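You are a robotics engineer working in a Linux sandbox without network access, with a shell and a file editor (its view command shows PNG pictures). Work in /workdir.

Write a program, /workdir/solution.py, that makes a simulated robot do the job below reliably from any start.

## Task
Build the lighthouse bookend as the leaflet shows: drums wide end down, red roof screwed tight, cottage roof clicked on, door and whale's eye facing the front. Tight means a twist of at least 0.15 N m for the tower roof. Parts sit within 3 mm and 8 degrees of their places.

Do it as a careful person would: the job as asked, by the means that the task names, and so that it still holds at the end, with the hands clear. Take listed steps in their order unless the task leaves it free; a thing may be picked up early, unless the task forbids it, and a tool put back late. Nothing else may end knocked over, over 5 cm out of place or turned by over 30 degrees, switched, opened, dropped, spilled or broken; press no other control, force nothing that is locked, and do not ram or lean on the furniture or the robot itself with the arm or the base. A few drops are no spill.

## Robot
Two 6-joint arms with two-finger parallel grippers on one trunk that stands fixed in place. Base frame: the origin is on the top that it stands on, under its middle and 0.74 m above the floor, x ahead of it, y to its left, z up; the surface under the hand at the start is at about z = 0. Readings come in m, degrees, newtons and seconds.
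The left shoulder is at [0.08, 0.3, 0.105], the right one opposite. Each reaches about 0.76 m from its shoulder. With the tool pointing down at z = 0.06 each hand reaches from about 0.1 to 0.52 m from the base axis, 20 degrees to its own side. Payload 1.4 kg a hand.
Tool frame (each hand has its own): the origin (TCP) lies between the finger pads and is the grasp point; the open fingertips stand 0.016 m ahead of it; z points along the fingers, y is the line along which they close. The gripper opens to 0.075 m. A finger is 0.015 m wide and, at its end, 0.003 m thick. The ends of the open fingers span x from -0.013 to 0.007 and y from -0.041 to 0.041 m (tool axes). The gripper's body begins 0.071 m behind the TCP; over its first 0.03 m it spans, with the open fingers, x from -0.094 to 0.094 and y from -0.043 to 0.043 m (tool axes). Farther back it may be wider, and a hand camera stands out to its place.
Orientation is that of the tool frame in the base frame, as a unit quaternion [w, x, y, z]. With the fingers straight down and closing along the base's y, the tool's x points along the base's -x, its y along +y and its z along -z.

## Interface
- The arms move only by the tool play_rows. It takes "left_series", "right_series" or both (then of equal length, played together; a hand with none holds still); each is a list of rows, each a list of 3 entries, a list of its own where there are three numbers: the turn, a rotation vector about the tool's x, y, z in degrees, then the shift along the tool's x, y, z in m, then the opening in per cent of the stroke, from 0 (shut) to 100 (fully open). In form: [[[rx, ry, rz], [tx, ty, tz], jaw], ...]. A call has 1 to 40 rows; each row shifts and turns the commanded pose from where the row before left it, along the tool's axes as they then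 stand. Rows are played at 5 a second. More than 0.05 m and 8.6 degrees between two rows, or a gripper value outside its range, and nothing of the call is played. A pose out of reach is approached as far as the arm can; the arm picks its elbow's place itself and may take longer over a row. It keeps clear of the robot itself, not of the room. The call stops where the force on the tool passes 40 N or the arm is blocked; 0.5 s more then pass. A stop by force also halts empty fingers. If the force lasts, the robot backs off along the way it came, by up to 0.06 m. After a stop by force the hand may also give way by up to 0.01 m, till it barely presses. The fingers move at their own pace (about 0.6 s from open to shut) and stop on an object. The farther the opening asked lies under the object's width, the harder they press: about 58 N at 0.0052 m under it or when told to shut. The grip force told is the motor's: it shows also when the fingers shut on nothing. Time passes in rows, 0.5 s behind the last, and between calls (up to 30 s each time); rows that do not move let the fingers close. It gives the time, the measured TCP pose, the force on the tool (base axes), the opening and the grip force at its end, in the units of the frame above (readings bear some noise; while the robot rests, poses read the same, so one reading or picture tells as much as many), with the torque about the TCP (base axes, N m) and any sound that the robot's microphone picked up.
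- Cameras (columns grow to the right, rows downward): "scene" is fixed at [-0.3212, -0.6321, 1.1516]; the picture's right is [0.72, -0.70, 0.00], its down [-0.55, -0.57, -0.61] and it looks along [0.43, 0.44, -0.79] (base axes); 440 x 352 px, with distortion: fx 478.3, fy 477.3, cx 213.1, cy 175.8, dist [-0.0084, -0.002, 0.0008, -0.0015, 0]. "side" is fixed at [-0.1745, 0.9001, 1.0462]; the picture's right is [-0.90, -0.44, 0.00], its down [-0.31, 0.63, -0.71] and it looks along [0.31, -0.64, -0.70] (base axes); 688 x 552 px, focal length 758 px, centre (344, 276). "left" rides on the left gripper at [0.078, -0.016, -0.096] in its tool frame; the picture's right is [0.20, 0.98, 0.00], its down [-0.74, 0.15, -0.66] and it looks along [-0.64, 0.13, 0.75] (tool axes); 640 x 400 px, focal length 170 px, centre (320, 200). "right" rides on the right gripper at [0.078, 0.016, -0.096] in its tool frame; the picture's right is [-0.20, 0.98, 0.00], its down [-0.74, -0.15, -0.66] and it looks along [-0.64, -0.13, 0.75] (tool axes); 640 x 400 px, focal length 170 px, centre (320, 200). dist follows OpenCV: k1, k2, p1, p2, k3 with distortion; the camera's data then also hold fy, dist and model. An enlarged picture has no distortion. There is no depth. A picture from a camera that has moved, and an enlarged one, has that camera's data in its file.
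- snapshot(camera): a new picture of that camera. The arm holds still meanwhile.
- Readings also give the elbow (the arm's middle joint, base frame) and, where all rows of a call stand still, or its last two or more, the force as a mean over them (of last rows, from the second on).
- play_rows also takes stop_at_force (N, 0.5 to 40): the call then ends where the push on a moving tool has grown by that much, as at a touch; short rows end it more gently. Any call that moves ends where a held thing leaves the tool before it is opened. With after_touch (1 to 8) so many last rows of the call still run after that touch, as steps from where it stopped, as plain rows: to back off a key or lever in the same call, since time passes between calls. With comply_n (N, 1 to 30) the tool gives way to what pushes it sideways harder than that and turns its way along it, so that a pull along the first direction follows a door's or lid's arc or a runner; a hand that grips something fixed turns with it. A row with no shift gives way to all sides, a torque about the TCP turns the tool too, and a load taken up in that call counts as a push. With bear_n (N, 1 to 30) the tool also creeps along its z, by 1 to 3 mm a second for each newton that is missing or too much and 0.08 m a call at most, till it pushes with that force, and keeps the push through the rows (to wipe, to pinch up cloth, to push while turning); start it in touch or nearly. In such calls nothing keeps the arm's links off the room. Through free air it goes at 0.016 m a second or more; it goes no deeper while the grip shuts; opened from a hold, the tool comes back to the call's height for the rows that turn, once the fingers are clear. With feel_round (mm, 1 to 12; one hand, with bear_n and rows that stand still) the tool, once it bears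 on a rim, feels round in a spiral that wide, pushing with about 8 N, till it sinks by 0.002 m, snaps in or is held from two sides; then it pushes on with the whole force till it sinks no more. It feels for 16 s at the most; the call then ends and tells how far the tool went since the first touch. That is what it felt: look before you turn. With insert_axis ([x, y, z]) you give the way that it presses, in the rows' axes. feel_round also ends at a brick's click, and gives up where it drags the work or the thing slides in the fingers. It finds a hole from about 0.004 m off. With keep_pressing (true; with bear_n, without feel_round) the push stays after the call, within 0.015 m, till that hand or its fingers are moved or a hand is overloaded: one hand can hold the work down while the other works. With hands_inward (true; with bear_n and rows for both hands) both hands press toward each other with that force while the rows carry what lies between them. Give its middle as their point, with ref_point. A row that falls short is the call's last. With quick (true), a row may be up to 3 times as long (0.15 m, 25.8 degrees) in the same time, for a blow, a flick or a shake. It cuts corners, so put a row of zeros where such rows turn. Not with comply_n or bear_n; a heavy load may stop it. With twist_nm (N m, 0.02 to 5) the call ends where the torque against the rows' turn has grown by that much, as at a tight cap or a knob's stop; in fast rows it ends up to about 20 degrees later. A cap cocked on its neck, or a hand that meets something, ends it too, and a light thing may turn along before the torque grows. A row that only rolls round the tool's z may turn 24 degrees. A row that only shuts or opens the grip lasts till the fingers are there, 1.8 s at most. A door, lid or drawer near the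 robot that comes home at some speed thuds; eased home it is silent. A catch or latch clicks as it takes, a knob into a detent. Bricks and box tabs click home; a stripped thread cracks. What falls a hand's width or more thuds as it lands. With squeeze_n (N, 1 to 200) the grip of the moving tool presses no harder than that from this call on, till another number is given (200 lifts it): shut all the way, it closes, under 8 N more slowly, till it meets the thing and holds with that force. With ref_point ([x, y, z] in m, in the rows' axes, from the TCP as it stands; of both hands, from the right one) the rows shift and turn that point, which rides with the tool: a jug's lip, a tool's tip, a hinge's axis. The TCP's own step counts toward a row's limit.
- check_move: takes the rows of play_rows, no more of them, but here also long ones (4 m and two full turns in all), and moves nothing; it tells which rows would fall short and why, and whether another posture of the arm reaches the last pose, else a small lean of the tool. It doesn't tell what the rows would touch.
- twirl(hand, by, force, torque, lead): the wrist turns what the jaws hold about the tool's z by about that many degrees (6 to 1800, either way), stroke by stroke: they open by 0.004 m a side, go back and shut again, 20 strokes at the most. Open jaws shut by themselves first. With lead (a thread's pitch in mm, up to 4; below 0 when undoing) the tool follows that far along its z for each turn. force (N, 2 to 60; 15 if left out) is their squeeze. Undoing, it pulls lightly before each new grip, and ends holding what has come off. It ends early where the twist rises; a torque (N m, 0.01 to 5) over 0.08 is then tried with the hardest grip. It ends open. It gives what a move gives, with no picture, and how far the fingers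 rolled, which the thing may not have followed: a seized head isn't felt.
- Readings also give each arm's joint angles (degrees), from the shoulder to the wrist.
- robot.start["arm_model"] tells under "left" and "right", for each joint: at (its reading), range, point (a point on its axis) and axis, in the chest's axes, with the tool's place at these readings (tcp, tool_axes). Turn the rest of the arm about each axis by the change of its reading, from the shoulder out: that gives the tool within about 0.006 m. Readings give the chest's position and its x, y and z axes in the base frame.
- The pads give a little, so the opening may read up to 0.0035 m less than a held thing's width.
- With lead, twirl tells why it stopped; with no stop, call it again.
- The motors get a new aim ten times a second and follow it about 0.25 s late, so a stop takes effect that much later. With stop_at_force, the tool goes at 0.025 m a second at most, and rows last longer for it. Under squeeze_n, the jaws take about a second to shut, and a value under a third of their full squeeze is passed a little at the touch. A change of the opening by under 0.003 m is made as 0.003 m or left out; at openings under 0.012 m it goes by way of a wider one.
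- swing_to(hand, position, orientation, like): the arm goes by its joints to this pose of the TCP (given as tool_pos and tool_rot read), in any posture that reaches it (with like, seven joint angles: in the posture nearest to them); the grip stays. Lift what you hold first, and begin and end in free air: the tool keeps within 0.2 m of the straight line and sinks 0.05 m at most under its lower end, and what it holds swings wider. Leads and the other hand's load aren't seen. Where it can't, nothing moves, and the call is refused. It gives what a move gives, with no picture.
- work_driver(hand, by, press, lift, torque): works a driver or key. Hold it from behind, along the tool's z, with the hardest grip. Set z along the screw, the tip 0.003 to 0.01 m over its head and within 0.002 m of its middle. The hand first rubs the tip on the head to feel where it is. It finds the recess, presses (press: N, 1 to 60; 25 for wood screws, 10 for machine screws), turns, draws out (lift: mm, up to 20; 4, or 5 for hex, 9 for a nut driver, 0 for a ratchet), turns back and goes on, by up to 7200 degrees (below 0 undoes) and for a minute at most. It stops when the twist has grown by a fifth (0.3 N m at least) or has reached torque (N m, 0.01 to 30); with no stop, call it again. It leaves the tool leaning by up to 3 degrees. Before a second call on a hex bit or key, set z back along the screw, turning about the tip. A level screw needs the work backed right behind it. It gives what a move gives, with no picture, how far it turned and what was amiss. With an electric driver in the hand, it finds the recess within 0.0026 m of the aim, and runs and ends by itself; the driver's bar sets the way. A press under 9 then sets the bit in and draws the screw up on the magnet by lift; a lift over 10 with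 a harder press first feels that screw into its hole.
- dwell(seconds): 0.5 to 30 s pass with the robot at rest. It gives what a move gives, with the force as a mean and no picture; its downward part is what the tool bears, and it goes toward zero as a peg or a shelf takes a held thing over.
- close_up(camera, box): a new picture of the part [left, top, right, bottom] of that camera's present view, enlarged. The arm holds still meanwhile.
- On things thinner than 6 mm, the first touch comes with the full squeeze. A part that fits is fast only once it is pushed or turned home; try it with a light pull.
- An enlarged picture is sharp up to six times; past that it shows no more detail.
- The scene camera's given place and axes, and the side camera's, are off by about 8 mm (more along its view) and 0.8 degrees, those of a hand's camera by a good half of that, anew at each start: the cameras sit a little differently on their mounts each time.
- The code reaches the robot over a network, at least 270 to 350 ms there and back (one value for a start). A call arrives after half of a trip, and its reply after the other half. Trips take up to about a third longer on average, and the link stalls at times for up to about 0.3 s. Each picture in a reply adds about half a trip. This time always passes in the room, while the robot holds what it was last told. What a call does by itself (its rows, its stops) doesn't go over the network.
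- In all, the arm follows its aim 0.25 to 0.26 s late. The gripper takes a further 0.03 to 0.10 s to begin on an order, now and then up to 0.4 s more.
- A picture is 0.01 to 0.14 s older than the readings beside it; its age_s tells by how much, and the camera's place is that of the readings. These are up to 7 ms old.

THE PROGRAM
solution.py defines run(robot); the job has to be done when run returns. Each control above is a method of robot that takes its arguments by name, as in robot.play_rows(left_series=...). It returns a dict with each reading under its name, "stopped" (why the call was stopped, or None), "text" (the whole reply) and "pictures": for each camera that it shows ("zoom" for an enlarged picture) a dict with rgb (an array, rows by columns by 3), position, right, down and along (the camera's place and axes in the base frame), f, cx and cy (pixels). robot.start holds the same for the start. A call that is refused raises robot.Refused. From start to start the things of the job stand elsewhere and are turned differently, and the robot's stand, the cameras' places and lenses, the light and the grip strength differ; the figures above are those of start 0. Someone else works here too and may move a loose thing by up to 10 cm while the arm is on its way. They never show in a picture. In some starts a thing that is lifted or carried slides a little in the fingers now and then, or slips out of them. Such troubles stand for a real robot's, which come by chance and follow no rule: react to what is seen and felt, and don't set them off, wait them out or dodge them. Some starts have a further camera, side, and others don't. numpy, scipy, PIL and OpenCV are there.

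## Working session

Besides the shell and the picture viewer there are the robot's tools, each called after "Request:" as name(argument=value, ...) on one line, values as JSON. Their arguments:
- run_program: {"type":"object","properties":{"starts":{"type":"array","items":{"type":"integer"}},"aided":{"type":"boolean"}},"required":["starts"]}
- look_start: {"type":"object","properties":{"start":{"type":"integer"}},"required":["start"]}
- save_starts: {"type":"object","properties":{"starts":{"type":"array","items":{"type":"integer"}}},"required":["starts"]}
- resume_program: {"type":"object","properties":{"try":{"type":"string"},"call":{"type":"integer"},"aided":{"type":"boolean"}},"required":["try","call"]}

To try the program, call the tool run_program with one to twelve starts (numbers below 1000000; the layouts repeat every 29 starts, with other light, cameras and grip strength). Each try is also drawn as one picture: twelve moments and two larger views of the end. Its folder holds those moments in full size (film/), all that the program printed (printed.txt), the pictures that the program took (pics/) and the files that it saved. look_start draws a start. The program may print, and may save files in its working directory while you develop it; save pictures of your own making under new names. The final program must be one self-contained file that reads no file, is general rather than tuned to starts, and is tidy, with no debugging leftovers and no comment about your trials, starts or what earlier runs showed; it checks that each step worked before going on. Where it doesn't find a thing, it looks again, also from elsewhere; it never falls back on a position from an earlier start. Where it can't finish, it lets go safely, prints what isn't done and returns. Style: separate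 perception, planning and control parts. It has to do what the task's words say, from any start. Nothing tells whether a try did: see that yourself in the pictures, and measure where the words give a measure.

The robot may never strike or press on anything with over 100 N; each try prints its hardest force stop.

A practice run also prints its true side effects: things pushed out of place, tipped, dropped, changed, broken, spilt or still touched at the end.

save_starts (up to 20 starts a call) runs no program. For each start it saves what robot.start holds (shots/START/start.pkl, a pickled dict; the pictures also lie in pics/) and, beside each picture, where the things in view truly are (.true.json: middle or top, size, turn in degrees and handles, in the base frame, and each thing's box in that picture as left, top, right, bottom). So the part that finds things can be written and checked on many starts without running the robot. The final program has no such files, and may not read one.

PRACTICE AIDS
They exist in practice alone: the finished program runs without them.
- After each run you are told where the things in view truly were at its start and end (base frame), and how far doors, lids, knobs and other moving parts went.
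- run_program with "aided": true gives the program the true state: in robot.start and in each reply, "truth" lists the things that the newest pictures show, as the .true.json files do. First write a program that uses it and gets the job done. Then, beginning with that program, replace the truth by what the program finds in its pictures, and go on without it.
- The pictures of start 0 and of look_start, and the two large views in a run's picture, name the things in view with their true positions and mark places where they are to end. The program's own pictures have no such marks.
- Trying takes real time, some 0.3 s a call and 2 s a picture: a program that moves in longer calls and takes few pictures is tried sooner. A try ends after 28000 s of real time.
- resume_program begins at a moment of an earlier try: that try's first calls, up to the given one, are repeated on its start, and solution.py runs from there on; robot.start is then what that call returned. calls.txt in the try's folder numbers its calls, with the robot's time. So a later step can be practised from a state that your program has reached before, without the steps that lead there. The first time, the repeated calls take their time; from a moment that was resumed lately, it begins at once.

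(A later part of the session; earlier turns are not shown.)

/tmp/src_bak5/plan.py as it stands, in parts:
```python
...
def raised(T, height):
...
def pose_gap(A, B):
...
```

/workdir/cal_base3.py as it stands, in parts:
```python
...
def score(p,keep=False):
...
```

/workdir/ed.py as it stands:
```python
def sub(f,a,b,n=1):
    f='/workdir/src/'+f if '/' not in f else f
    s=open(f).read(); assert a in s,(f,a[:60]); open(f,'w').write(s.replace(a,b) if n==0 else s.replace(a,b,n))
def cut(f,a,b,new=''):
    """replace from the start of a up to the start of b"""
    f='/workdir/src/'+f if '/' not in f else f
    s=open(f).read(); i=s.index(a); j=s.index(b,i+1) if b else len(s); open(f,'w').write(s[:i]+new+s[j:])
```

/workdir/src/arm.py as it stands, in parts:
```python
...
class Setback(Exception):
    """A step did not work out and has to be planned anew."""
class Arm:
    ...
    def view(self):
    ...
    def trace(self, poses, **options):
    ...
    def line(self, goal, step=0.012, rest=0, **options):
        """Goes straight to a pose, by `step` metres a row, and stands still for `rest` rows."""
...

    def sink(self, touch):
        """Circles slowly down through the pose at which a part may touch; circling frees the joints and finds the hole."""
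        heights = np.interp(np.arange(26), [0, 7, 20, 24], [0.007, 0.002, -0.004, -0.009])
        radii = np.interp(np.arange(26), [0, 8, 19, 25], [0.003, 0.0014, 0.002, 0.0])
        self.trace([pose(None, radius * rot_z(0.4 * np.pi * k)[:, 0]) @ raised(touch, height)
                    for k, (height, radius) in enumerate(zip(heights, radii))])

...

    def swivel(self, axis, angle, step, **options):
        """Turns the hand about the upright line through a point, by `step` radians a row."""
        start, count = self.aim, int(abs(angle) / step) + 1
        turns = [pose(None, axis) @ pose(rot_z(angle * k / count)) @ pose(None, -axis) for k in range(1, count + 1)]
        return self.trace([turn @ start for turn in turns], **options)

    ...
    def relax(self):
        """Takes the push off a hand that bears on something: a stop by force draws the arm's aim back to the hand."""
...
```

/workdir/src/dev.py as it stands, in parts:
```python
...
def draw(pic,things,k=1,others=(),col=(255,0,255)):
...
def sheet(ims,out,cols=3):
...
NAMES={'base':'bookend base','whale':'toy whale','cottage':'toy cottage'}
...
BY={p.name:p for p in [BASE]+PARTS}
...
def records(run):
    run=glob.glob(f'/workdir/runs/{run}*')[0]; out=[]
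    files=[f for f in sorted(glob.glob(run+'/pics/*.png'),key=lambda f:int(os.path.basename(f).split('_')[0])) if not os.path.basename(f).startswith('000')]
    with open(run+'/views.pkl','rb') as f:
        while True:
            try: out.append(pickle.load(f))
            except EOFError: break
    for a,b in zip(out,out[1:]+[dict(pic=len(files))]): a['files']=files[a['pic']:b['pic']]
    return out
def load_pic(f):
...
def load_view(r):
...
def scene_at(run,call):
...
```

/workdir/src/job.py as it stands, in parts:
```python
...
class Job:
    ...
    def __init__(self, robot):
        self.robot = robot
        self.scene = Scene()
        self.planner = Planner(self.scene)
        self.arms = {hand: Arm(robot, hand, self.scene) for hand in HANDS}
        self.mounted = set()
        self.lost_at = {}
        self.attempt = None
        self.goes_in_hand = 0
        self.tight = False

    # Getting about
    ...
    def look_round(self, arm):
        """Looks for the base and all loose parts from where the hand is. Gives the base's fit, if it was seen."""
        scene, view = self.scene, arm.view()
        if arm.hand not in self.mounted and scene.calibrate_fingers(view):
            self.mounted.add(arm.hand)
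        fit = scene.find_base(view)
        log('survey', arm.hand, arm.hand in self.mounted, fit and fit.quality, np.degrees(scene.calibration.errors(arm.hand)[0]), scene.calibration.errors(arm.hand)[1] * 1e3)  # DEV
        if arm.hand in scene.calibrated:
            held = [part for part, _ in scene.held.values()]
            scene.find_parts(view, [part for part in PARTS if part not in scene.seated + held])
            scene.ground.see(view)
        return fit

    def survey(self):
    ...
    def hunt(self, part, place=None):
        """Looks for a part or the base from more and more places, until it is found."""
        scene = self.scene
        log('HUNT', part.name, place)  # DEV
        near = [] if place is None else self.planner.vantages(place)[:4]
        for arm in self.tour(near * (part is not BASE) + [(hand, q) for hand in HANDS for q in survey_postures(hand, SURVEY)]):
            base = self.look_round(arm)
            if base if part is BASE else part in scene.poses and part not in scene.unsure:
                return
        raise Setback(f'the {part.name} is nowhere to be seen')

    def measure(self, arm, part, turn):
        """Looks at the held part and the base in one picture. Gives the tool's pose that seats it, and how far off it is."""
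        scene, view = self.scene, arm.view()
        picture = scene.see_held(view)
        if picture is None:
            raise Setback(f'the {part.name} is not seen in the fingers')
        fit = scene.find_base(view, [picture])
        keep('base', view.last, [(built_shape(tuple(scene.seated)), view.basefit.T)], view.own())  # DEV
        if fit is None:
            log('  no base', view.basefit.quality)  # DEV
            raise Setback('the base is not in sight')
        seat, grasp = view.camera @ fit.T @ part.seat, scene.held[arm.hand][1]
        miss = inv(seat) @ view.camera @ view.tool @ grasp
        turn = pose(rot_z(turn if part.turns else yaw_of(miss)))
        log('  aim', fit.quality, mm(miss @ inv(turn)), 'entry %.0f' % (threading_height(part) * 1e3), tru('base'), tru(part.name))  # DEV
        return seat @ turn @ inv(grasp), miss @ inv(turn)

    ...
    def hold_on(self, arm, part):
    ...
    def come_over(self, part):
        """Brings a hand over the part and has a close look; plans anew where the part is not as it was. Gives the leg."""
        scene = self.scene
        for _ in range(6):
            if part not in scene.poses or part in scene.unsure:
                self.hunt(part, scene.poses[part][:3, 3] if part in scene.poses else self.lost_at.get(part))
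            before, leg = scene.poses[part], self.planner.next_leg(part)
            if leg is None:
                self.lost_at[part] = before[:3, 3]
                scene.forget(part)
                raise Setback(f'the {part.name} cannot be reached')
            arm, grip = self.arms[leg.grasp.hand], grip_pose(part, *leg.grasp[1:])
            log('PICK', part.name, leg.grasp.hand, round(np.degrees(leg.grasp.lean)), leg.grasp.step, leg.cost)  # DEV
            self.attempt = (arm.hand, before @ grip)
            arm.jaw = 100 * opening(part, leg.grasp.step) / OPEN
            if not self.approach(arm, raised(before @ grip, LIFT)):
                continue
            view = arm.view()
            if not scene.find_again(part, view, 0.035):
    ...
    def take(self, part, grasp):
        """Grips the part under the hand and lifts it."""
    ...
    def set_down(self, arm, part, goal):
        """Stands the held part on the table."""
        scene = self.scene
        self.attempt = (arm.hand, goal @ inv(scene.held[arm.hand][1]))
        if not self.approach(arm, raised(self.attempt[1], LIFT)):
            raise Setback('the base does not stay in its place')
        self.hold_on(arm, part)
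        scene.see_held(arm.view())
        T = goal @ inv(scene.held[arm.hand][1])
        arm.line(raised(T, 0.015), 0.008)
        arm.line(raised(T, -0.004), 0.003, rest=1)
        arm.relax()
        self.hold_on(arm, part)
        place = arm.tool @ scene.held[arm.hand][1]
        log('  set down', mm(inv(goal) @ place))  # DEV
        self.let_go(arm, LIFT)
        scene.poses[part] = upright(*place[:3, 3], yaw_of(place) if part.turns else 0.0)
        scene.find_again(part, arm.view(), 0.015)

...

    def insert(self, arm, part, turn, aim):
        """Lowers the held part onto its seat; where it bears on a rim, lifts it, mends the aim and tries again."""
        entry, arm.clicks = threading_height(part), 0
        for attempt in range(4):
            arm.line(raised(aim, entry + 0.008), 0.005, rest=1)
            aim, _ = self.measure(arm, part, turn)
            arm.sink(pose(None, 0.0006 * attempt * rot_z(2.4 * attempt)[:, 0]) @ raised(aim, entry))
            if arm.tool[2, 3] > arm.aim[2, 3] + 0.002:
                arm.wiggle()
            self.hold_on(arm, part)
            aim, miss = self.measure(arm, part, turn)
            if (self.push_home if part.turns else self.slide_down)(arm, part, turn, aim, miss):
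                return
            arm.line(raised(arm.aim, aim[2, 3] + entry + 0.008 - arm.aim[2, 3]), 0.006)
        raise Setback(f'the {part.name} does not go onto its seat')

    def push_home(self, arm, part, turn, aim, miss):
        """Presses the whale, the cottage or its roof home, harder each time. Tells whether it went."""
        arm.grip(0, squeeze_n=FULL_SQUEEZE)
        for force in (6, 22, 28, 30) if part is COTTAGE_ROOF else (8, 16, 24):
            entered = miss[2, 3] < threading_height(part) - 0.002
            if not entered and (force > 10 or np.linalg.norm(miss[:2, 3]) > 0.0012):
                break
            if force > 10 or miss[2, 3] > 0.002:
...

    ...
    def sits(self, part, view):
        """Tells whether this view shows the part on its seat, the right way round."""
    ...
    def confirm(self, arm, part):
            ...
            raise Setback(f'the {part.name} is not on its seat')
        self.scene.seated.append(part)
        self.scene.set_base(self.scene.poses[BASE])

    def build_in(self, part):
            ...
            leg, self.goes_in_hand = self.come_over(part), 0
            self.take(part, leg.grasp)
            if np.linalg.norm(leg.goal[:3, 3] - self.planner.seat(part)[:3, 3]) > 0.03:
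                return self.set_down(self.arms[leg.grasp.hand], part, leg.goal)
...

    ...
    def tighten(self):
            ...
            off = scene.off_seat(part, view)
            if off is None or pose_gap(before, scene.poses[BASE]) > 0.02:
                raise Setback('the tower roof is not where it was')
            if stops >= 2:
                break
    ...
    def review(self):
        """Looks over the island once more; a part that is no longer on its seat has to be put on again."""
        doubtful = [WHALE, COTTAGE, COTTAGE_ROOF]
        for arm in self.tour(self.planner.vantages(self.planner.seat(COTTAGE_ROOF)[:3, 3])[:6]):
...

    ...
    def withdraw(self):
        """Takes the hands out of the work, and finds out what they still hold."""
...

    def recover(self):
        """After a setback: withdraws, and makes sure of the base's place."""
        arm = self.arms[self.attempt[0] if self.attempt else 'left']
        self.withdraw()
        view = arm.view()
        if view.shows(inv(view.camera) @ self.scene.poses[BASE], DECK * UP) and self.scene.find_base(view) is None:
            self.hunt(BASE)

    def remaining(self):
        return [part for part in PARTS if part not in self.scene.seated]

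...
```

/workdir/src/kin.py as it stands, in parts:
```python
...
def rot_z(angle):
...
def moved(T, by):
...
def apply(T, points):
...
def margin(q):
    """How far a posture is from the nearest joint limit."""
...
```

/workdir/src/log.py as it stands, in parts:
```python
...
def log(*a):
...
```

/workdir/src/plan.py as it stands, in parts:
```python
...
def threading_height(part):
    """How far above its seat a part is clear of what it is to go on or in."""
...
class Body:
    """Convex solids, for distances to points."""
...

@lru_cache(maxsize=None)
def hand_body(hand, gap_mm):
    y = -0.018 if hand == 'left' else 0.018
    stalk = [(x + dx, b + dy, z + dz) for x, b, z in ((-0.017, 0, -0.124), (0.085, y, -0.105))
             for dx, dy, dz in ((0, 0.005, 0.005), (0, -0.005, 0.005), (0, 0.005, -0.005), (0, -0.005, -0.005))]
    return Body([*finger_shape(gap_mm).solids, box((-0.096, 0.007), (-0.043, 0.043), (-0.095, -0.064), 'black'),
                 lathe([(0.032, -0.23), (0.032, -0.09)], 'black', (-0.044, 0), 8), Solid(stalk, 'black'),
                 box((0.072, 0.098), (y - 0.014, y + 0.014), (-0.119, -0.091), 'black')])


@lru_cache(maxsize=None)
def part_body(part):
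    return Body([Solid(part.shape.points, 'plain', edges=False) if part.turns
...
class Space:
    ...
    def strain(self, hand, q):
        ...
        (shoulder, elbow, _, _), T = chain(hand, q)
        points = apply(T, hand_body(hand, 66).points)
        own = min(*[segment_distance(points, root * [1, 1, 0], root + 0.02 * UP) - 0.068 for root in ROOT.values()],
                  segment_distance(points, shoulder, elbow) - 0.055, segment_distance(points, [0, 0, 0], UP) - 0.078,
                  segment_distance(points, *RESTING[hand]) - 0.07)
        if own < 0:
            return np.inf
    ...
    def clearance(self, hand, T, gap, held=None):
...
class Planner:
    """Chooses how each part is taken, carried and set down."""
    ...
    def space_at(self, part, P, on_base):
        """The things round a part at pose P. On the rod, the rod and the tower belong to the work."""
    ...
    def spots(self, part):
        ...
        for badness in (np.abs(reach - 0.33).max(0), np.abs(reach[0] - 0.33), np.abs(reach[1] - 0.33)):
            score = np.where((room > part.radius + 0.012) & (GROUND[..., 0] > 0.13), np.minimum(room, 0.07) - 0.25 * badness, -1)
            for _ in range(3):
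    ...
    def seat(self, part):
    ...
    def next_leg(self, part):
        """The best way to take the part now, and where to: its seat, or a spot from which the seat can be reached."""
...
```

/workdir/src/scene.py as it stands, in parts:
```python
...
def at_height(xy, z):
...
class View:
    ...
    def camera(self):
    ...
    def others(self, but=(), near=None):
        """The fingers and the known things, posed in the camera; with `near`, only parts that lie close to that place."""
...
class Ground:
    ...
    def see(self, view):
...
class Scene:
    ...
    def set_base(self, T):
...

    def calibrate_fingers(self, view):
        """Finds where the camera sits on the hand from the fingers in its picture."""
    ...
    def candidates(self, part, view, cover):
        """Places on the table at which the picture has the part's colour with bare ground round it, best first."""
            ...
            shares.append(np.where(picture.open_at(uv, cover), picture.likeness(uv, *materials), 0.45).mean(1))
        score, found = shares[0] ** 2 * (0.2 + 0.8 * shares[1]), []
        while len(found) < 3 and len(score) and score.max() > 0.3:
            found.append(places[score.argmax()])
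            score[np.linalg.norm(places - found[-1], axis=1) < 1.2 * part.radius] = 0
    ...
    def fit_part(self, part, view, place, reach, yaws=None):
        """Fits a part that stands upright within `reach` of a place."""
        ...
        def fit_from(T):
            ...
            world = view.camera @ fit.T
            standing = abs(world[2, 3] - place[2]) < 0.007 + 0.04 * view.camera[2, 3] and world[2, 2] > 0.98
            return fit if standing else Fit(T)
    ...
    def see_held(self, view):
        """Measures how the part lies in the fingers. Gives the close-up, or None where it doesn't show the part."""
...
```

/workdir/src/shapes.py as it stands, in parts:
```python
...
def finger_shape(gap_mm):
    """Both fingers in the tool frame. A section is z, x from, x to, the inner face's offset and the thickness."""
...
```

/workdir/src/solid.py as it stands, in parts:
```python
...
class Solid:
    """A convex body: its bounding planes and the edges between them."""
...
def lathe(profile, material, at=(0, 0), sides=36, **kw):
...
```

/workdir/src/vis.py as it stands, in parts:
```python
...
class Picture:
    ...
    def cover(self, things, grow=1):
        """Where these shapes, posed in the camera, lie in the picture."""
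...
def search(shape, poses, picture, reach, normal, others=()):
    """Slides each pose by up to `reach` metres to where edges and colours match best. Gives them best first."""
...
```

```bash
cd /workdir && cat > vw.py <<'E'
"""vw.py RUN:call .. -> /tmp/m.png wide views with the model drawn in"""
import sys; sys.path.insert(0,'src')
from dev import *
ims=[]
for a in sys.argv[1:]:
    run,c=a.split(':'); z=c.endswith('z'); r=[x for x in records(run) if x['call']<=int(c.rstrip('z'))][-1]; v,sc=load_view(r)
    if z: ims.append(cv2.resize(load_pic(r['files'][-1])['rgb'],(640,400))); continue
    ims.append(draw(v.wide,[(p.shape,inv(v.camera)@T) for p,T in sc.poses.items()],1)); T=v.camera@v.tool
    print(a,r['call'],v.hand,'tool',T[:3,3].round(3),'q',np.degrees(ik(v.hand,T)).round(0))
sheet(ims,'/tmp/m.png',2)
E
sed -i "s#run=glob.glob(f'/workdir/runs/{run}\*')\[0\]#run=f'/workdir/runs/{run}'#" src/dev.py; python vw.py 029_start2:170 029_start2:273 029_start2:909 029_start2:909z; W=150 ./lg 029_start2 260 275
```

```text
029_start2:170 168 right tool [0.15 0.02 0.07] q [75. 26. -4. 71.  1. -5.]
029_start2:273 273 right tool [ 0.13 -0.61  0.08] q [-77.  26.  -5.  76.   0.  -2.]
029_start2:909 906 left tool [0.16 0.03 0.15] q [ -62.   -0.    9.   81.    0. -106.]
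 260 380.8 SETBACK the cottage does not go onto its seat
 267 391.1 near cottage 0.65 0.74 [0.3 -0.3 0.3 deg | -0.1 0.2 0.5 mm]
 270 398.6 set down [-0.1 0.2 -0.1 deg | -1.7 -0.5 13.9 mm]
 274 402.3 look cottage 0.98 False [-3.1 0.1 5.6 deg | -17.1 -2.6 -12.2 mm] true [0.13, -0.59, 0.017] -70.0
 274 402.3 PICK cottage right -20 18 1.78
```

View /tmp/m.png

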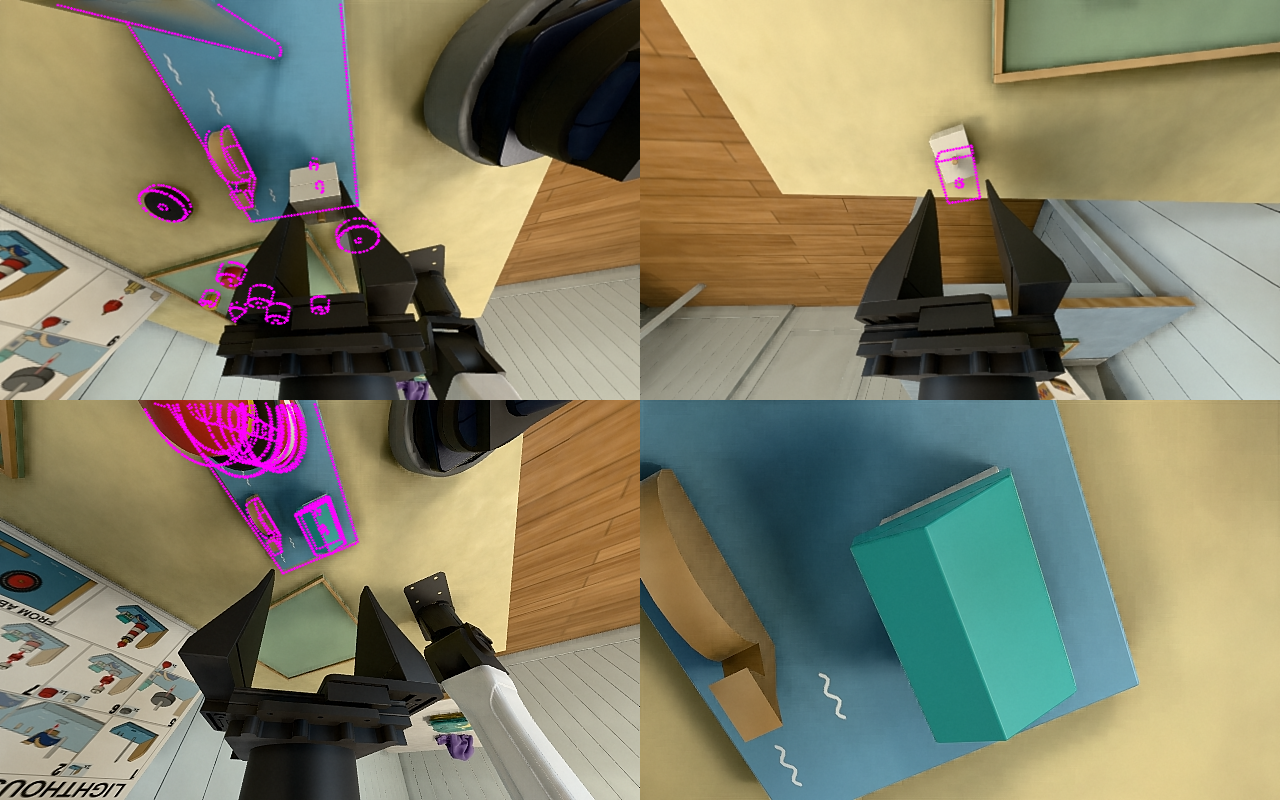

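```bash
cd /workdir && cat > /tmp/a.py <<'E'
import sys,re; sys.path.insert(0,'src')
from dev import *
for c in (158,163,170,181):
    v,sc=scene_at('029_start2',c); sc.see_held(v); pl=Planner(sc); seat=pl.seat(COTTAGE); sp=pl.space_at(COTTAGE,seat,True)
    aim=seat@inv(sc.held['right'][1]); T=v.camera@v.tool
    print(c,'clear now %.1f at aim %.1f'%(sp.clearance('right',T,.043)*1e3,sp.clearance('right',aim,.043)*1e3),'rod tip in tool',apply(inv(T)@sc.poses[BASE],[*ROD,ROD_TOP])*1e3, 'cam',inv(v.tool)[:3,3]*1e3)
Q={}
for f in glob.glob('runs/02[469]*/log.txt'):
    for l in open(f):
        m=re.search(r' look (.+?) (\d\.\d\d) ',l)
        if m: Q.setdefault(m.group(1),[]).append(float(m.group(2)))
for k,q in Q.items(): print(k,len(q),np.sort(q)[:9],np.median(q))
E
python /tmp/a.py; sed -n 268,271p runs/029_start2/calls.txt | cut -c1-200
```

```text
158 clear now 40.0 at aim 5.9 rod tip in tool [-37.37 -16.44  77.09] cam [ 81.42  17.03 -91.17]
163 clear now 8.4 at aim 5.7 rod tip in tool [ 95.22  -7.68 -89.02] cam [ 81.39  17.08 -91.2 ]
170 clear now 7.8 at aim 5.9 rod tip in tool [ 96.41  -7.7  -94.52] cam [ 81.4   17.08 -91.2 ]
181 clear now 8.3 at aim 5.9 rod tip in tool [ 97.56  -8.26 -95.71] cam [ 81.43  17.08 -91.18]
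whale 45 [0.59 0.64 0.75 0.79 0.82 0.84 0.84 0.85 0.86] 0.91
cottage 44 [0.22 0.45 0.82 0.83 0.83 0.85 0.86 0.86 0.87] 0.97
cottage roof 39 [0.87 0.88 0.91 0.92 0.92 0.93 0.94 0.95 0.95] 0.98
rock disc 67 [0.7  0.71 0.72 0.72 0.73 0.74 0.76 0.76 0.77] 0.86
large red drum 20 [0.74 0.8  0.82 0.83 0.83 0.83 0.85 0.85 0.86] 0.86
large white drum 20 [0.71 0.71 0.72 0.74 0.74 0.74 0.78 0.78 0.78] 0.79
small red drum 21 [0.8  0.8  0.81 0.81 0.82 0.82 0.83 0.83 0.83] 0.86
small white drum 21 [0.   0.74 0.76 0.76 0.77 0.79 0.8  0.81 0.81] 0.82
gallery disc 23 [0.33 0.36 0.66 0.74 0.74 0.75 0.76 0.76 0.76] 0.77
lantern drum 23 [0.   0.64 0.71 0.73 0.74 0.75 0.75 0.76 0.76] 0.78
tower roof 18 [0.95 0.95 0.95 0.96 0.96 0.96 0.96 0.96 0.97] 0.97
268 394.7 s play_rows
269 397.2 s play_rows
270 398.6 s play_rows
271 399.9 s play_rows
```

```bash
cd /workdir && cat > t_whale.py <<'E'
import sys,re; sys.path.insert(0,'src')
from dev import *
part=BY[sys.argv[1]]; ims=[]
for run in sys.argv[2:]:
    R=records(run); t=R[3]['truth'].get(NAMES.get(part.name,part.name)); out=[]
    for r in [x for x in R if not x['held'] and not x['seated']][:16]:
        r=dict(r); r['cal']=R[12]['cal']; r['poses']={'base':R[12]['poses']['base']}; v,sc=load_view(r)
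        if v.camera[2,3]<0.2: continue
        for place in sc.candidates(part,v,v.wide.cover(v.others(but=PARTS))):
            fit=sc.fit_part(part,v,np.array([*place[:2],.004]),.03 if part is WHALE else .015); W=v.camera@fit.T
            ok=np.linalg.norm(W[:2,3]-t['centre'][:2])<.025
            if fit.quality>.5 or np.linalg.norm(place[:2]-t['centre'][:2])<.025: out.append('%s%.2f/%.2f@%d'%('T' if ok else 'F',fit.quality,fit.colour,100*np.linalg.norm(fit.T[:3,3])))
            if fit.quality>.6 and not ok: ims.append(cv2.resize(draw(v.last,[(part.shape,fit.T)]),(320,200)))
    print(run,*out,flush=True)
if ims: sheet(ims[:16],'/tmp/m%s.png'%sys.argv[2],4)
E
(python t_whale.py whale 029_start17 029_start0 029_start10 > /tmp/o1 & python t_whale.py whale 029_start26 029_start2 029_start3 026_start40 > /tmp/o2; wait); cat /tmp/o1 /tmp/o2; ls /tmp/m0*
```

```text
029_start17 F0.62/0.98@54 T0.79/0.73@71 F0.80/0.91@31 F0.71/0.97@33 F0.80/1.00@30 T0.67/0.93@34
029_start0 T0.88/0.90@71 T0.87/0.90@71 T0.74/0.88@31 T0.50/0.79@33 T0.69/0.88@30
029_start10 T0.88/0.95@47 F0.51/0.93@66 T0.76/0.97@69 T0.71/0.95@70 T0.66/0.96@70 T0.81/0.90@32 T0.87/0.90@32 T0.77/0.85@32 T0.98/0.82@32 T0.57/0.78@49 T0.57/0.78@49 F0.50/0.95@32
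029_start26 T0.56/0.78@46 T0.57/0.78@45 T0.93/0.94@44 T0.76/0.88@68 T0.75/0.88@68 T0.68/0.82@68 T0.93/0.96@44 T0.93/0.96@44 T0.77/0.90@32 T0.72/0.90@32 T0.82/0.85@33 T0.56/0.74@50 F0.82/0.92@31 F0.54/0.82@30
029_start2 F0.51/0.98@58 F0.55/0.97@71 T0.95/0.95@33 T0.95/0.95@33 T0.77/0.84@32 T0.76/0.84@30 T0.79/0.84@30
029_start3 T0.51/0.91@50 T0.89/0.99@47 T0.79/0.93@70 T0.77/0.94@70 T0.77/0.93@70 F0.67/0.94@61 T0.70/0.96@47 T0.69/0.87@31 T0.73/0.82@33 T0.76/0.82@33 T0.45/0.72@48
026_start40 T0.93/0.92@49 T0.89/0.83@71 T0.76/0.92@35 T0.76/0.92@35 T0.68/0.93@32
/tmp/m029_start17.png
/tmp/m029_start26.png
```

```bash
cd /workdir && python mont.py /tmp/m.png 1 1280 /tmp/m029_start17.png /tmp/m029_start26.png
```

```text
(no output)
```

View /tmp/m.png

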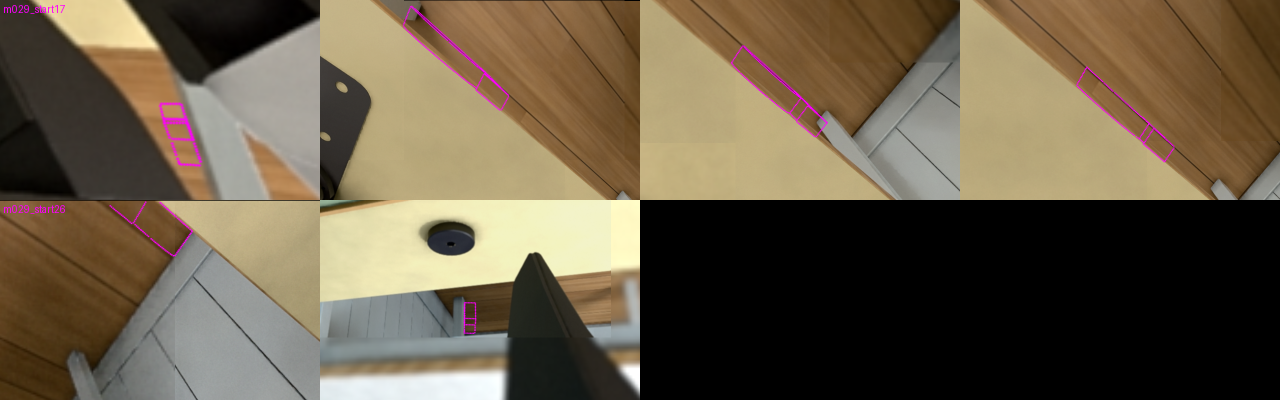

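```bash
cd /workdir && python - <<'E'
from ed import *
sub('scene.py',"        score, found = shares[0] ** 2 * (0.2 + 0.8 * shares[1]), []\n","        score, found = shares[0] ** 2 * (0.2 + 0.8 * shares[1]), []\n        score[shares[1] < 0.58 * (part is WHALE)] = 0\n")
sub('scene.py',"standing = abs(world[2, 3] - place[2]) < 0.007 + 0.04 * view.camera[2, 3]","standing = abs(world[2, 3] - 0.004) < 0.007 + 0.04 * view.camera[2, 3]")
f='plan.py'
cut(f,"@lru_cache(maxsize=None)\ndef hand_body","@lru_cache(maxsize=None)\ndef part_body",'''@lru_cache(maxsize=None)
def hand_body(hand, gap_mm, camera=0.03):
    """The fingers, the palm, the motor, and the camera on its stalk; `camera` is half its width with a margin."""
    y = -0.018 if hand == 'left' else 0.018
    stalk = [(x, b + dy, z + dz) for x, b, z in ((-0.017, 0, -0.124), (0.085, y, -0.105))
             for dy in (-0.005, 0.005) for dz in (-0.005, 0.005)]
    return Body([*finger_shape(gap_mm).solids, box((-0.096, 0.007), (-0.043, 0.043), (-0.095, -0.064), 'black'),
                 lathe([(0.032, -0.23), (0.032, -0.09)], 'black', (-0.044, 0), 8), Solid(stalk, 'black'),
                 box((0.072, 0.098), (y - camera, y + camera), (-0.119, -0.091), 'black')])


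''')
sub(f,"points = apply(T, hand_body(hand, 66).points)\n        own","points = apply(T, hand_body(hand, 66, 0.014).points)\n        own")
sub(f,"if own < 0:","if own < -0.012:")
sub(f,"room > part.radius + 0.012","room > part.radius + 0.022")
f='arm.py'
cut(f,"    def sink(self","    def swivel",'''    def circle(self, centre, shifts, radii):
        """Goes through these shifts from a pose in small circles, which keep the joints from sticking."""
        poses = [moved(centre, shift + radius * rot_z(0.4 * np.pi * k)[:, 0]) for k, (shift, radius) in enumerate(zip(shifts, radii))]
        if pose_gap(self.aim, poses[0]) > 0.008:
            self.line(poses[0], 0.005)
        self.trace(poses)

    def sink(self, touch):
        """Circles slowly down through the pose at which a part may touch."""
        rows = np.arange(24)
        heights = np.interp(rows, [0, 7, 19, 22], [0.007, 0.002, -0.004, -0.007])
        self.circle(touch, np.outer(heights, UP), np.interp(rows, [0, 8, 18, 23], [0.003, 0.0014, 0.002, 0.0]))

    def rub(self, goal):
        """Rubs a part that bears on a rim towards its hole and a little past it; `goal` is the hand's pose over the hole."""
        way, rows = at_height((goal - self.tool)[:2, 3], 0.0), np.arange(22)
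        way *= min(1 + 0.002 / (np.linalg.norm(way) + 0.0005), 0.007 / (np.linalg.norm(way) + 1e-9))
        self.circle(moved(self.aim, at_height((goal - self.aim)[:2, 3], 0.0)), np.outer(np.interp(rows, [0, 13, 20], [0, 1, 0]), way),
                    np.interp(rows, [0, 17, 21], [0.002, 0.002, 0.0]))

''')
f='job.py'
cut(f,"    def insert(self","    def push_home",'''    def insert(self, arm, part, turn, aim):
        """Lowers the held part onto its seat. Where it bears on a rim, rubs it in, or else lifts it and mends the aim."""
        entry, drift, arm.clicks = threading_height(part), np.zeros(3), 0
        for _ in range(3):
            arm.line(raised(aim, entry + 0.008), 0.005, rest=1)
            aim, _ = self.measure(arm, part, turn)
            arm.sink(moved(aim, entry * UP - drift))
            for rubs in range(3):
                self.hold_on(arm, part)
                aim, miss = self.measure(arm, part, turn)
                if miss[2, 3] < entry - 0.003 or miss[2, 3] > entry + 0.004 or rubs == 2:
                    break
                drift[:2] = np.clip(drift[:2] + 0.25 * (arm.tool - aim)[:2, 3], -0.0015, 0.0015)
                arm.rub(aim)
            if (self.push_home if part.turns else self.slide_down)(arm, part, turn, aim, miss):
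                return
            arm.line(raised(arm.aim, aim[2, 3] + entry + 0.008 - arm.aim[2, 3]), 0.006)
            if miss[2, 3] > entry + 0.004:
                break
        raise Setback(f'the {part.name} does not go onto its seat')

''')
sub(f,"""        arm.line(raised(T, -0.004), 0.003, rest=1)
        arm.relax()
""","""        arm.line(raised(T, -0.004), 0.003, rest=1)
        arm.line(arm.tool)
""")
sub(f,"doubtful = [WHALE, COTTAGE, COTTAGE_ROOF]","doubtful = [WHALE, COTTAGE_ROOF]")
sub(f,"""            log('  no base', view.basefit.quality)  # DEV
""","""            log('  no base', view.basefit.quality)  # DEV
            self.base_missed = True
""")
cut(f,"    def recover(self)","    def remaining",'''    def recover(self):
        """After a setback: withdraws, and looks for the base if it was missed."""
        self.withdraw()
        if self.base_missed:
            self.hunt(BASE)
        self.base_missed = False

''')
sub(f,"        self.tight = False\n","        self.base_missed = False\n        self.tight = False\n")
sub(f,"""            if off is None or pose_gap(before, scene.poses[BASE]) > 0.02:
""","""            if off is None or pose_gap(before, scene.poses[BASE]) > 0.02:
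                self.base_missed = view.base is None
""")
E
(python t_whale.py whale 029_start17 029_start0 029_start10 029_start26 029_start2 029_start3 026_start40 > /tmp/o1 & python t_plan.py > /tmp/o2; wait); cat /tmp/o1; grep -E "\(([3-9]|[1-9][0-9])\.|None|inf|>" /tmp/o2 | cut -c1-110
```

```text
029_start17 T0.79/0.73@71 T0.67/0.93@34
029_start0 T0.88/0.90@71 T0.87/0.90@71 T0.74/0.88@31 T0.79/0.88@31 T0.50/0.79@33 T0.69/0.88@30 T0.72/0.87@30
029_start10 T0.88/0.95@47 T0.89/0.95@47 T0.88/0.95@47 T0.76/0.97@69 T0.71/0.95@70 T0.66/0.96@70 T0.81/0.90@32 T0.87/0.90@32 T0.77/0.85@32 T0.83/0.88@33 T0.98/0.82@32 T0.57/0.78@49 T0.57/0.78@49
029_start26 T0.56/0.78@46 T0.57/0.78@45 T0.93/0.94@44 T0.95/0.94@44 T0.70/0.89@44 T0.76/0.88@68 T0.75/0.88@68 T0.68/0.82@68 T0.93/0.96@44 T0.93/0.96@44 T0.94/0.96@44 T0.77/0.90@32 T0.72/0.90@32 T0.82/0.85@33 T0.87/0.85@33 T0.56/0.74@50 T0.54/0.74@51
029_start2 T0.95/0.95@33 T0.95/0.95@33 T0.77/0.84@32 T0.76/0.84@30 T0.79/0.84@30
029_start3 T0.51/0.91@50 T0.89/0.99@47 T0.88/0.99@47 T0.79/0.93@70 T0.77/0.94@70 T0.77/0.93@70 T0.70/0.96@47 T0.74/0.96@47 T0.70/0.96@47 T0.69/0.87@31 T0.73/0.82@33 T0.76/0.82@33 T0.59/0.81@32 T0.45/0.72@48
026_start40 T0.93/0.92@49 T0.89/0.83@71 T0.76/0.92@35 T0.76/0.92@35 T0.92/0.89@34 T0.27/0.63@51 T0.68/0.93@32
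0 9s R10(1.5) R0(2.1)>L5(0.8) R10(0.8) L5(3.8)>R20(0.1) L35(0.2) L35(0.2) R25(0.1) L35(0.2) L35(0.2) L35(0.2) 
10 8s L10(1.5) L-10(2.2) R10(2.2)>L15(1.0) L20(0.4) L25(0.5) L25(0.5) L25(0.4) L25(0.2) L30(0.2) L30(0.1) L25(
11 7s R20(2.8)>L20(1.3) L5(0.8) R5(0.8) L15(3.8) L20(0.0) L20(0.0) L20(0.0) L20(0.0) L20(0.1) L20(0.0) L20(0.0
18 4s R10(2.5)>L20(1.3) L5(0.9) L5(0.9) L25(0.1) L20(0.0) L20(0.0) L20(0.0) L20(0.0) L20(0.0) L20(0.0) L20(0.0
27 11s R30(4.2)>L-20(2.8) L-25(2.0) L5(2.4) L20(0.1) L25(0.1) L25(0.1) L25(0.1) L25(0.1) L20(0.1) L25(0.1) L20
```

```bash
cd /workdir && python - <<'E'
from ed import *
f='job.py'
sub(f,'''Gives the base's fit, if it was seen."""''','''Gives the view."""''')
sub(f,"""            scene.ground.see(view)
        return fit
""","""            scene.ground.see(view)
        return view
""")
sub(f,"""            base = self.look_round(arm)
            if base if part is BASE else part in scene.poses and part not in scene.unsure:
                return
""","""            view = self.look_round(arm)
            if view.base is not None if part is BASE else part in scene.poses and part not in scene.unsure:
                return
            if part is not BASE and part not in scene.poses and view.base is not None and self.sits(part, view):
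                return scene.set_seated(part)
""")
sub(f,"""            before, leg = scene.poses[part], self.planner.next_leg(part)
""","""            if part in scene.seated:
                return None
            before, leg = scene.poses[part], self.planner.next_leg(part)
""")
sub(f,'''"""Brings a hand over the part and has a close look; plans anew where the part is not as it was. Gives the leg."""''',
'''"""Brings a hand over the part and has a close look; plans anew where the part is not as it was.

        Gives the leg to go, or None where the part turns out to be on its seat."""''')
sub(f,"""            self.take(part, leg.grasp)
""","""            if leg is None:
                return
            self.take(part, leg.grasp)
""")
sub(f,"""        self.scene.seated.append(part)
        self.scene.set_base(self.scene.poses[BASE])
""","""        self.scene.set_seated(part)
""")
sub('scene.py',"    def calibrate_fingers","""    def set_seated(self, part):
        self.seated.append(part)
        self.set_base(self.poses[BASE])

    def calibrate_fingers""")
E
python -c "import sys; sys.path.insert(0,'src'); import job"
```

```text
(no output)
```

Request:
run_program(starts=[3,5,7,14,18,22], aided=true)

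```text
start 3: the program ran to its end; ended at 1157 s after 801 calls; force stops 0; side effects: none; picture: runs/031_start3/film.png
truly, at the start (base frame, m): bookend base middle [0.392, 0.256, 0.083], turned -80.0 degrees; rock disc middle [0.156, 0.269, 0.007], turned 75.0 degrees; large red drum middle [0.355, 0.615, 0.018], turned -90.0 degrees; large white drum middle [0.339, 0.52, 0.018], turned 153.0 degrees; small red drum middle [0.355, 0.445, 0.016], turned -90.0 degrees; small white drum middle [0.265, 0.615, 0.016], turned -90.0 degrees; gallery disc middle [0.236, 0.741, 0.006], turned 145.0 degrees; lantern drum middle [0.445, 0.487, 0.016], turned -90.0 degrees; toy cottage middle [0.185, -0.03, 0.023], turned -79.0 degrees; toy whale middle [0.208, -0.145, 0.027], turned -79.0 degrees; tower roof middle [0.445, 0.573, 0.022], turned -90.0 degrees; cottage roof middle [0.293, -0.009, 0.017], turned -79.0 degrees; tower tray middle [0.355, 0.53, 0.006], turned -90.0 degrees; island tray middle [0.275, -0.074, 0.01], turned -79.0 degrees
truly, at the end (base frame, m): bookend base middle [0.392, 0.256, 0.083], turned -80.0 degrees; rock disc middle [0.406, 0.281, 0.031], turned -64.0 degrees; large red drum middle [0.406, 0.281, 0.05], turned -141.0 degrees; large white drum middle [0.406, 0.281, 0.074], turned 29.0 degrees; small red drum middle [0.406, 0.281, 0.096], turned -38.0 degrees; small white drum middle [0.406, 0.281, 0.116], turned -125.0 degrees; gallery disc middle [0.406, 0.281, 0.131], turned 76.0 degrees; lantern drum middle [0.406, 0.28, 0.147], turned 160.0 degrees; toy cottage middle [0.429, 0.195, 0.041], turned -80.0 degrees; toy whale middle [0.362, 0.208, 0.031], turned -80.0 degrees; tower roof middle [0.406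, 0.281, 0.172], turned -137.0 degrees; cottage roof middle [0.429, 0.195, 0.061], turned -80.0 degrees; tower tray middle [0.355, 0.53, 0.006], turned -90.0 degrees
Setback: the whale is no longer under the hand
Setback: the whale is no longer under the hand
Setback: the cottage roof does not go onto its seat
The bookend is built.

start 5: the program ran to its end; ended at 1011 s after 684 calls; force stops 0; side effects: none; picture: runs/031_start5/film.png
truly, at the start (base frame, m): bookend base middle [0.255, 0.0, 0.083], turned 10.0 degrees; rock disc middle [0.289, -0.136, 0.007], turned 12.0 degrees; large red drum middle [0.338, 0.345, 0.018], turned -86.0 degrees; large white drum middle [0.344, 0.26, 0.018], turned -86.0 degrees; small red drum middle [0.359, 0.185, 0.016], turned -68.0 degrees; small white drum middle [0.248, 0.338, 0.016], turned -86.0 degrees; gallery disc middle [0.617, 0.184, 0.006], turned -170.0 degrees; lantern drum middle [0.437, 0.223, 0.016], turned -86.0 degrees; toy cottage middle [0.204, -0.254, 0.023], turned -22.0 degrees; toy whale middle [0.206, -0.384, 0.027], turned -89.0 degrees; tower roof middle [0.431, 0.309, 0.022], turned -86.0 degrees; cottage roof middle [0.318, -0.239, 0.017], turned -134.0 degrees; tower tray middle [0.344, 0.26, 0.006], turned -86.0 degrees; island tray middle [0.285, -0.325, 0.01], turned -89.0 degrees; lighthouse bookend leaflet middle [0.624, -0.097, 0.133], turned -89.0 degrees
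truly, at the end (base frame, m): bookend base middle [0.255, 0.0, 0.083], turned 10.0 degrees; rock disc middle [0.23, 0.014, 0.031], turned -36.0 degrees; large red drum middle [0.438, 0.271, 0.018], turned -32.0 degrees; large white drum middle [0.344, 0.26, 0.018], turned -86.0 degrees; small red drum middle [0.359, 0.185, 0.016], turned -68.0 degrees; small white drum middle [0.248, 0.338, 0.016], turned -86.0 degrees; gallery disc middle [0.617, 0.184, 0.006], turned -170.0 degrees; lantern drum middle [0.437, 0.223, 0.016], turned -86.0 degrees; toy cottage middle [0.315, 0.037, 0.041], turned 10.0 degrees; toy whale middle [0.303, -0.031, 0.031], turned 10.0 degrees; tower roof middle [0.431, 0.311, 0.022], turned -85.0 degrees; cottage roof middle [0.315, 0.037, 0.061], turned -170.0 degrees; island tray middle [0.286, -0.325, 0.01], turned -89.0 degrees; tower tray middle [0.344, 0.26, 0.006], turned -86.0 degrees
Setback: the whale does not go onto its seat
Setback: the arm did not get through
Setback: no hand gets over the large red drum
Setback: the large red drum is no longer under the hand
Setback: no hand gets over the large red drum
Setback: the large red drum is no longer under the hand
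Setback: the large red drum is no longer under the hand
Setback: the large red drum is no longer under the hand
Setback: the large red drum is no longer under the hand
Setback: no hand gets over the large red drum
Setback: the large red drum is no longer under the hand
Stopped: a step has failed too often
Not done: the large red drum is not in place; the large white drum is not in place; the small red drum is not in place; the small white drum is not in place; the gallery disc is not in place; the lantern drum is not in place; the tower roof is not in place; the tower roof is not tight

start 7: the program ran to its end; ended at 1308 s after 852 calls; force stops 0; side effects: none; picture: runs/031_start7/film.png
truly, at the start (base frame, m): bookend base middle [0.21, -0.092, 0.083], turned -171.0 degrees; rock disc middle [0.263, 0.177, 0.013], turned 2.0 degrees; large red drum middle [0.335, 0.303, 0.018], turned -85.0 degrees; large white drum middle [0.342, 0.218, 0.018], turned -85.0 degrees; small red drum middle [0.348, 0.133, 0.016], turned -85.0 degrees; small white drum middle [0.245, 0.295, 0.016], turned -85.0 degrees; gallery disc middle [0.44, -0.145, 0.006], turned 165.0 degrees; lantern drum middle [0.426, 0.187, 0.016], turned 1.0 degrees; toy cottage middle [0.21, -0.359, 0.023], turned -93.0 degrees; toy whale middle [0.203, -0.476, 0.027], turned -93.0 degrees; tower roof middle [0.41, 0.26, 0.022], turned 2.0 degrees; cottage roof middle [0.32, -0.366, 0.017], turned -93.0 degrees; tower tray middle [0.342, 0.218, 0.006], turned -85.0 degrees; island tray middle [0.287, -0.424, 0.01], turned -93.0 degrees; lighthouse bookend leaflet middle [0.63, -0.12, 0.133], turned -91.0 degrees
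truly, at the end (base frame, m): bookend base middle [0.231, -0.163, 0.083], turned -170.0 degrees; rock disc middle [0.256, -0.177, 0.031], turned -47.0 degrees; large red drum middle [0.256, -0.177, 0.05], turned -121.0 degrees; large white drum middle [0.256, -0.177, 0.074], turned -135.0 degrees; small red drum middle [0.256, -0.177, 0.096], turned -172.0 degrees; small white drum middle [0.256, -0.177, 0.116], turned -95.0 degrees; gallery disc middle [0.256, -0.177, 0.131], turned 100.0 degrees; lantern drum middle [0.256, -0.177, 0.147], turned -19.0 degrees; toy cottage middle [0.17, -0.2, 0.041], turned -170.0 degrees; toy whale middle [0.183, -0.133, 0.031], turned -170.0 degrees; tower roof middle [0.256, -0.177, 0.172], turned -39.0 degrees; cottage roof middle [0.17, -0.2, 0.061], turned 10.0 degrees; island tray middle [0.287, -0.424, 0.01], turned -93.0 degrees; tower tray middle [0.342, 0.218, 0.006], turned -85.0 degrees
Setback: the whale does not go onto its seat
Setback: the cottage does not go onto its seat
The bookend is built.

start 14: the program ran to its end; ended at 1050 s after 732 calls; force stops 0; side effects: none; picture: runs/031_start14/film.png
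truly, at the start (base frame, m): bookend base middle [0.373, 0.202, 0.083], turned 11.0 degrees; rock disc middle [0.418, 0.346, 0.007], turned -39.0 degrees; large red drum middle [0.34, 0.62, 0.018], turned -157.0 degrees; large white drum middle [0.355, 0.53, 0.018], turned -90.0 degrees; small red drum middle [0.365, 0.451, 0.016], turned 115.0 degrees; small white drum middle [0.265, 0.615, 0.016], turned -90.0 degrees; gallery disc middle [0.168, 0.688, 0.006], turned 137.0 degrees; lantern drum middle [0.425, 0.493, 0.016], turned 60.0 degrees; toy cottage middle [0.175, -0.014, 0.023], turned -81.0 degrees; toy whale middle [0.194, -0.13, 0.027], turned -81.0 degrees; tower roof middle [0.445, 0.573, 0.022], turned -90.0 degrees; cottage roof middle [0.284, 0.004, 0.017], turned -81.0 degrees; tower tray middle [0.355, 0.53, 0.006], turned -90.0 degrees; island tray middle [0.264, -0.06, 0.01], turned -81.0 degrees
truly, at the end (base frame, m): bookend base middle [0.373, 0.202, 0.083], turned 11.0 degrees; rock disc middle [0.348, 0.216, 0.031], turned -57.0 degrees; large red drum middle [0.348, 0.216, 0.05], turned 141.0 degrees; large white drum middle [0.347, 0.216, 0.074], turned -153.0 degrees; small red drum middle [0.348, 0.216, 0.096], turned 21.0 degrees; small white drum middle [0.348, 0.216, 0.116], turned -164.0 degrees; gallery disc middle [0.348, 0.216, 0.131], turned 15.0 degrees; lantern drum middle [0.348, 0.216, 0.147], turned 12.0 degrees; toy cottage middle [0.432, 0.24, 0.041], turned 11.0 degrees; toy whale middle [0.421, 0.173, 0.031], turned 10.0 degrees; tower roof middle [0.348, 0.216, 0.172], turned -146.0 degrees; cottage roof middle [0.432, 0.24, 0.061], turned -169.0 degrees; tower tray middle [0.355, 0.53, 0.006], turned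 -90.0 degrees
The bookend is built.

start 18: the program ran to its end; ended at 666 s after 441 calls; force stops 0; side effects: none; picture: runs/031_start18/film.png
truly, at the start (base frame, m): bookend base middle [0.359, 0.275, 0.083], turned -169.0 degrees; rock disc middle [0.393, 0.715, 0.007], turned -43.0 degrees; large red drum middle [0.291, 0.625, 0.018], turned 81.0 degrees; large white drum middle [0.276, 0.522, 0.018], turned -87.0 degrees; small red drum middle [0.281, 0.437, 0.016], turned -87.0 degrees; small white drum middle [0.182, 0.603, 0.016], turned -87.0 degrees; gallery disc middle [0.481, 0.54, 0.006], turned 8.0 degrees; lantern drum middle [0.368, 0.484, 0.016], turned -87.0 degrees; toy cottage middle [0.229, 0.068, 0.023], turned -80.0 degrees; toy whale middle [0.176, -0.057, 0.027], turned -108.0 degrees; tower roof middle [0.364, 0.57, 0.022], turned -87.0 degrees; cottage roof middle [0.328, 0.016, 0.017], turned 165.0 degrees; tower tray middle [0.276, 0.522, 0.006], turned -87.0 degrees; island tray middle [0.27, -0.026, 0.01], turned -108.0 degrees
truly, at the end (base frame, m): bookend base middle [0.359, 0.275, 0.083], turned -169.0 degrees; rock disc middle [0.393, 0.715, 0.007], turned -43.0 degrees; large red drum middle [0.291, 0.625, 0.018], turned 81.0 degrees; large white drum middle [0.276, 0.522, 0.018], turned -87.0 degrees; small red drum middle [0.281, 0.437, 0.016], turned -87.0 degrees; small white drum middle [0.182, 0.603, 0.016], turned -87.0 degrees; gallery disc middle [0.481, 0.54, 0.006], turned 8.0 degrees; lantern drum middle [0.368, 0.484, 0.016], turned -87.0 degrees; toy cottage middle [0.228, 0.068, 0.023], turned -80.0 degrees; toy whale middle [0.38, 0.152, 0.019], turned 150.0 degrees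; tower roof middle [0.364, 0.57, 0.022], turned -87.0 degrees; cottage roof middle [0.327, 0.016, 0.017], turned 165.0 degrees; tower tray middle [0.276, 0.522, 0.006], turned -87.0 degrees
Setback: the whale does not go onto its seat
Setback: the whale does not go onto its seat
Setback: the whale does not go onto its seat
Stopped: a step has failed too often
Not done: the whale is not in place; the cottage is not in place; the cottage roof is not in place; the rock disc is not in place; the large red drum is not in place; the large white drum is not in place; the small red drum is not in place; the small white drum is not in place; the gallery disc is not in place; the lantern drum is not in place; the tower roof is not in place; the tower roof is not tight

start 22: the program ran to its end; ended at 1698 s after 1120 calls; force stops 2, the hardest at 44 N; side effects: none; picture: runs/031_start22/film.png
truly, at the start (base frame, m): bookend base middle [0.373, -0.182, 0.083], turned 1.0 degrees; rock disc middle [0.115, -0.052, 0.007], turned 152.0 degrees; large red drum middle [0.298, 0.181, 0.018], turned -100.0 degrees; large white drum middle [0.284, 0.098, 0.018], turned -100.0 degrees; small red drum middle [0.269, 0.014, 0.016], turned -100.0 degrees; small white drum middle [0.21, 0.197, 0.016], turned -100.0 degrees; gallery disc middle [0.171, -0.171, 0.006], turned 79.0 degrees; lantern drum middle [0.374, 0.027, 0.016], turned -110.0 degrees; toy cottage middle [0.238, -0.443, 0.023], turned -148.0 degrees; toy whale middle [0.265, -0.54, 0.027], turned -69.0 degrees; tower roof middle [0.392, 0.141, 0.022], turned -175.0 degrees; cottage roof middle [0.326, -0.391, 0.017], turned -69.0 degrees; island tray middle [0.319, -0.458, 0.01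], turned -69.0 degrees; tower tray middle [0.284, 0.098, 0.006], turned -100.0 degrees; lighthouse bookend leaflet middle [0.624, -0.15, 0.133], turned -90.0 degrees
truly, at the end (base frame, m): bookend base middle [0.384, -0.172, 0.083], turned 1.0 degrees; rock disc middle [0.362, -0.154, 0.031], turned 33.0 degrees; large red drum middle [0.362, -0.154, 0.05], turned -103.0 degrees; large white drum middle [0.362, -0.154, 0.074], turned -130.0 degrees; small red drum middle [0.362, -0.154, 0.096], turned -115.0 degrees; small white drum middle [0.362, -0.155, 0.116], turned -65.0 degrees; gallery disc middle [0.362, -0.155, 0.131], turned 96.0 degrees; lantern drum middle [0.362, -0.154, 0.147], turned -121.0 degrees; toy cottage middle [0.45, -0.146, 0.041], turned 0.0 degrees; toy whale middle [0.427, -0.21, 0.031], turned 1.0 degrees; tower roof middle [0.362, -0.155, 0.172], turned 142.0 degrees; cottage roof middle [0.45, -0.146, 0.061], turned -179.0 degrees; island tray middle [0.32, -0.458, 0.01], turned -69.0 degrees; tower tray middle [0.284, 0.098, 0.006], turned -100.0 degrees
Setback: the arm did not get through
Setback: the arm did not get through
Setback: the cottage does not go onto its seat
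Setback: no hand gets over the small white drum
Setback: no hand gets over the small white drum
Setback: no hand gets over the small white drum
The bookend is built.
```

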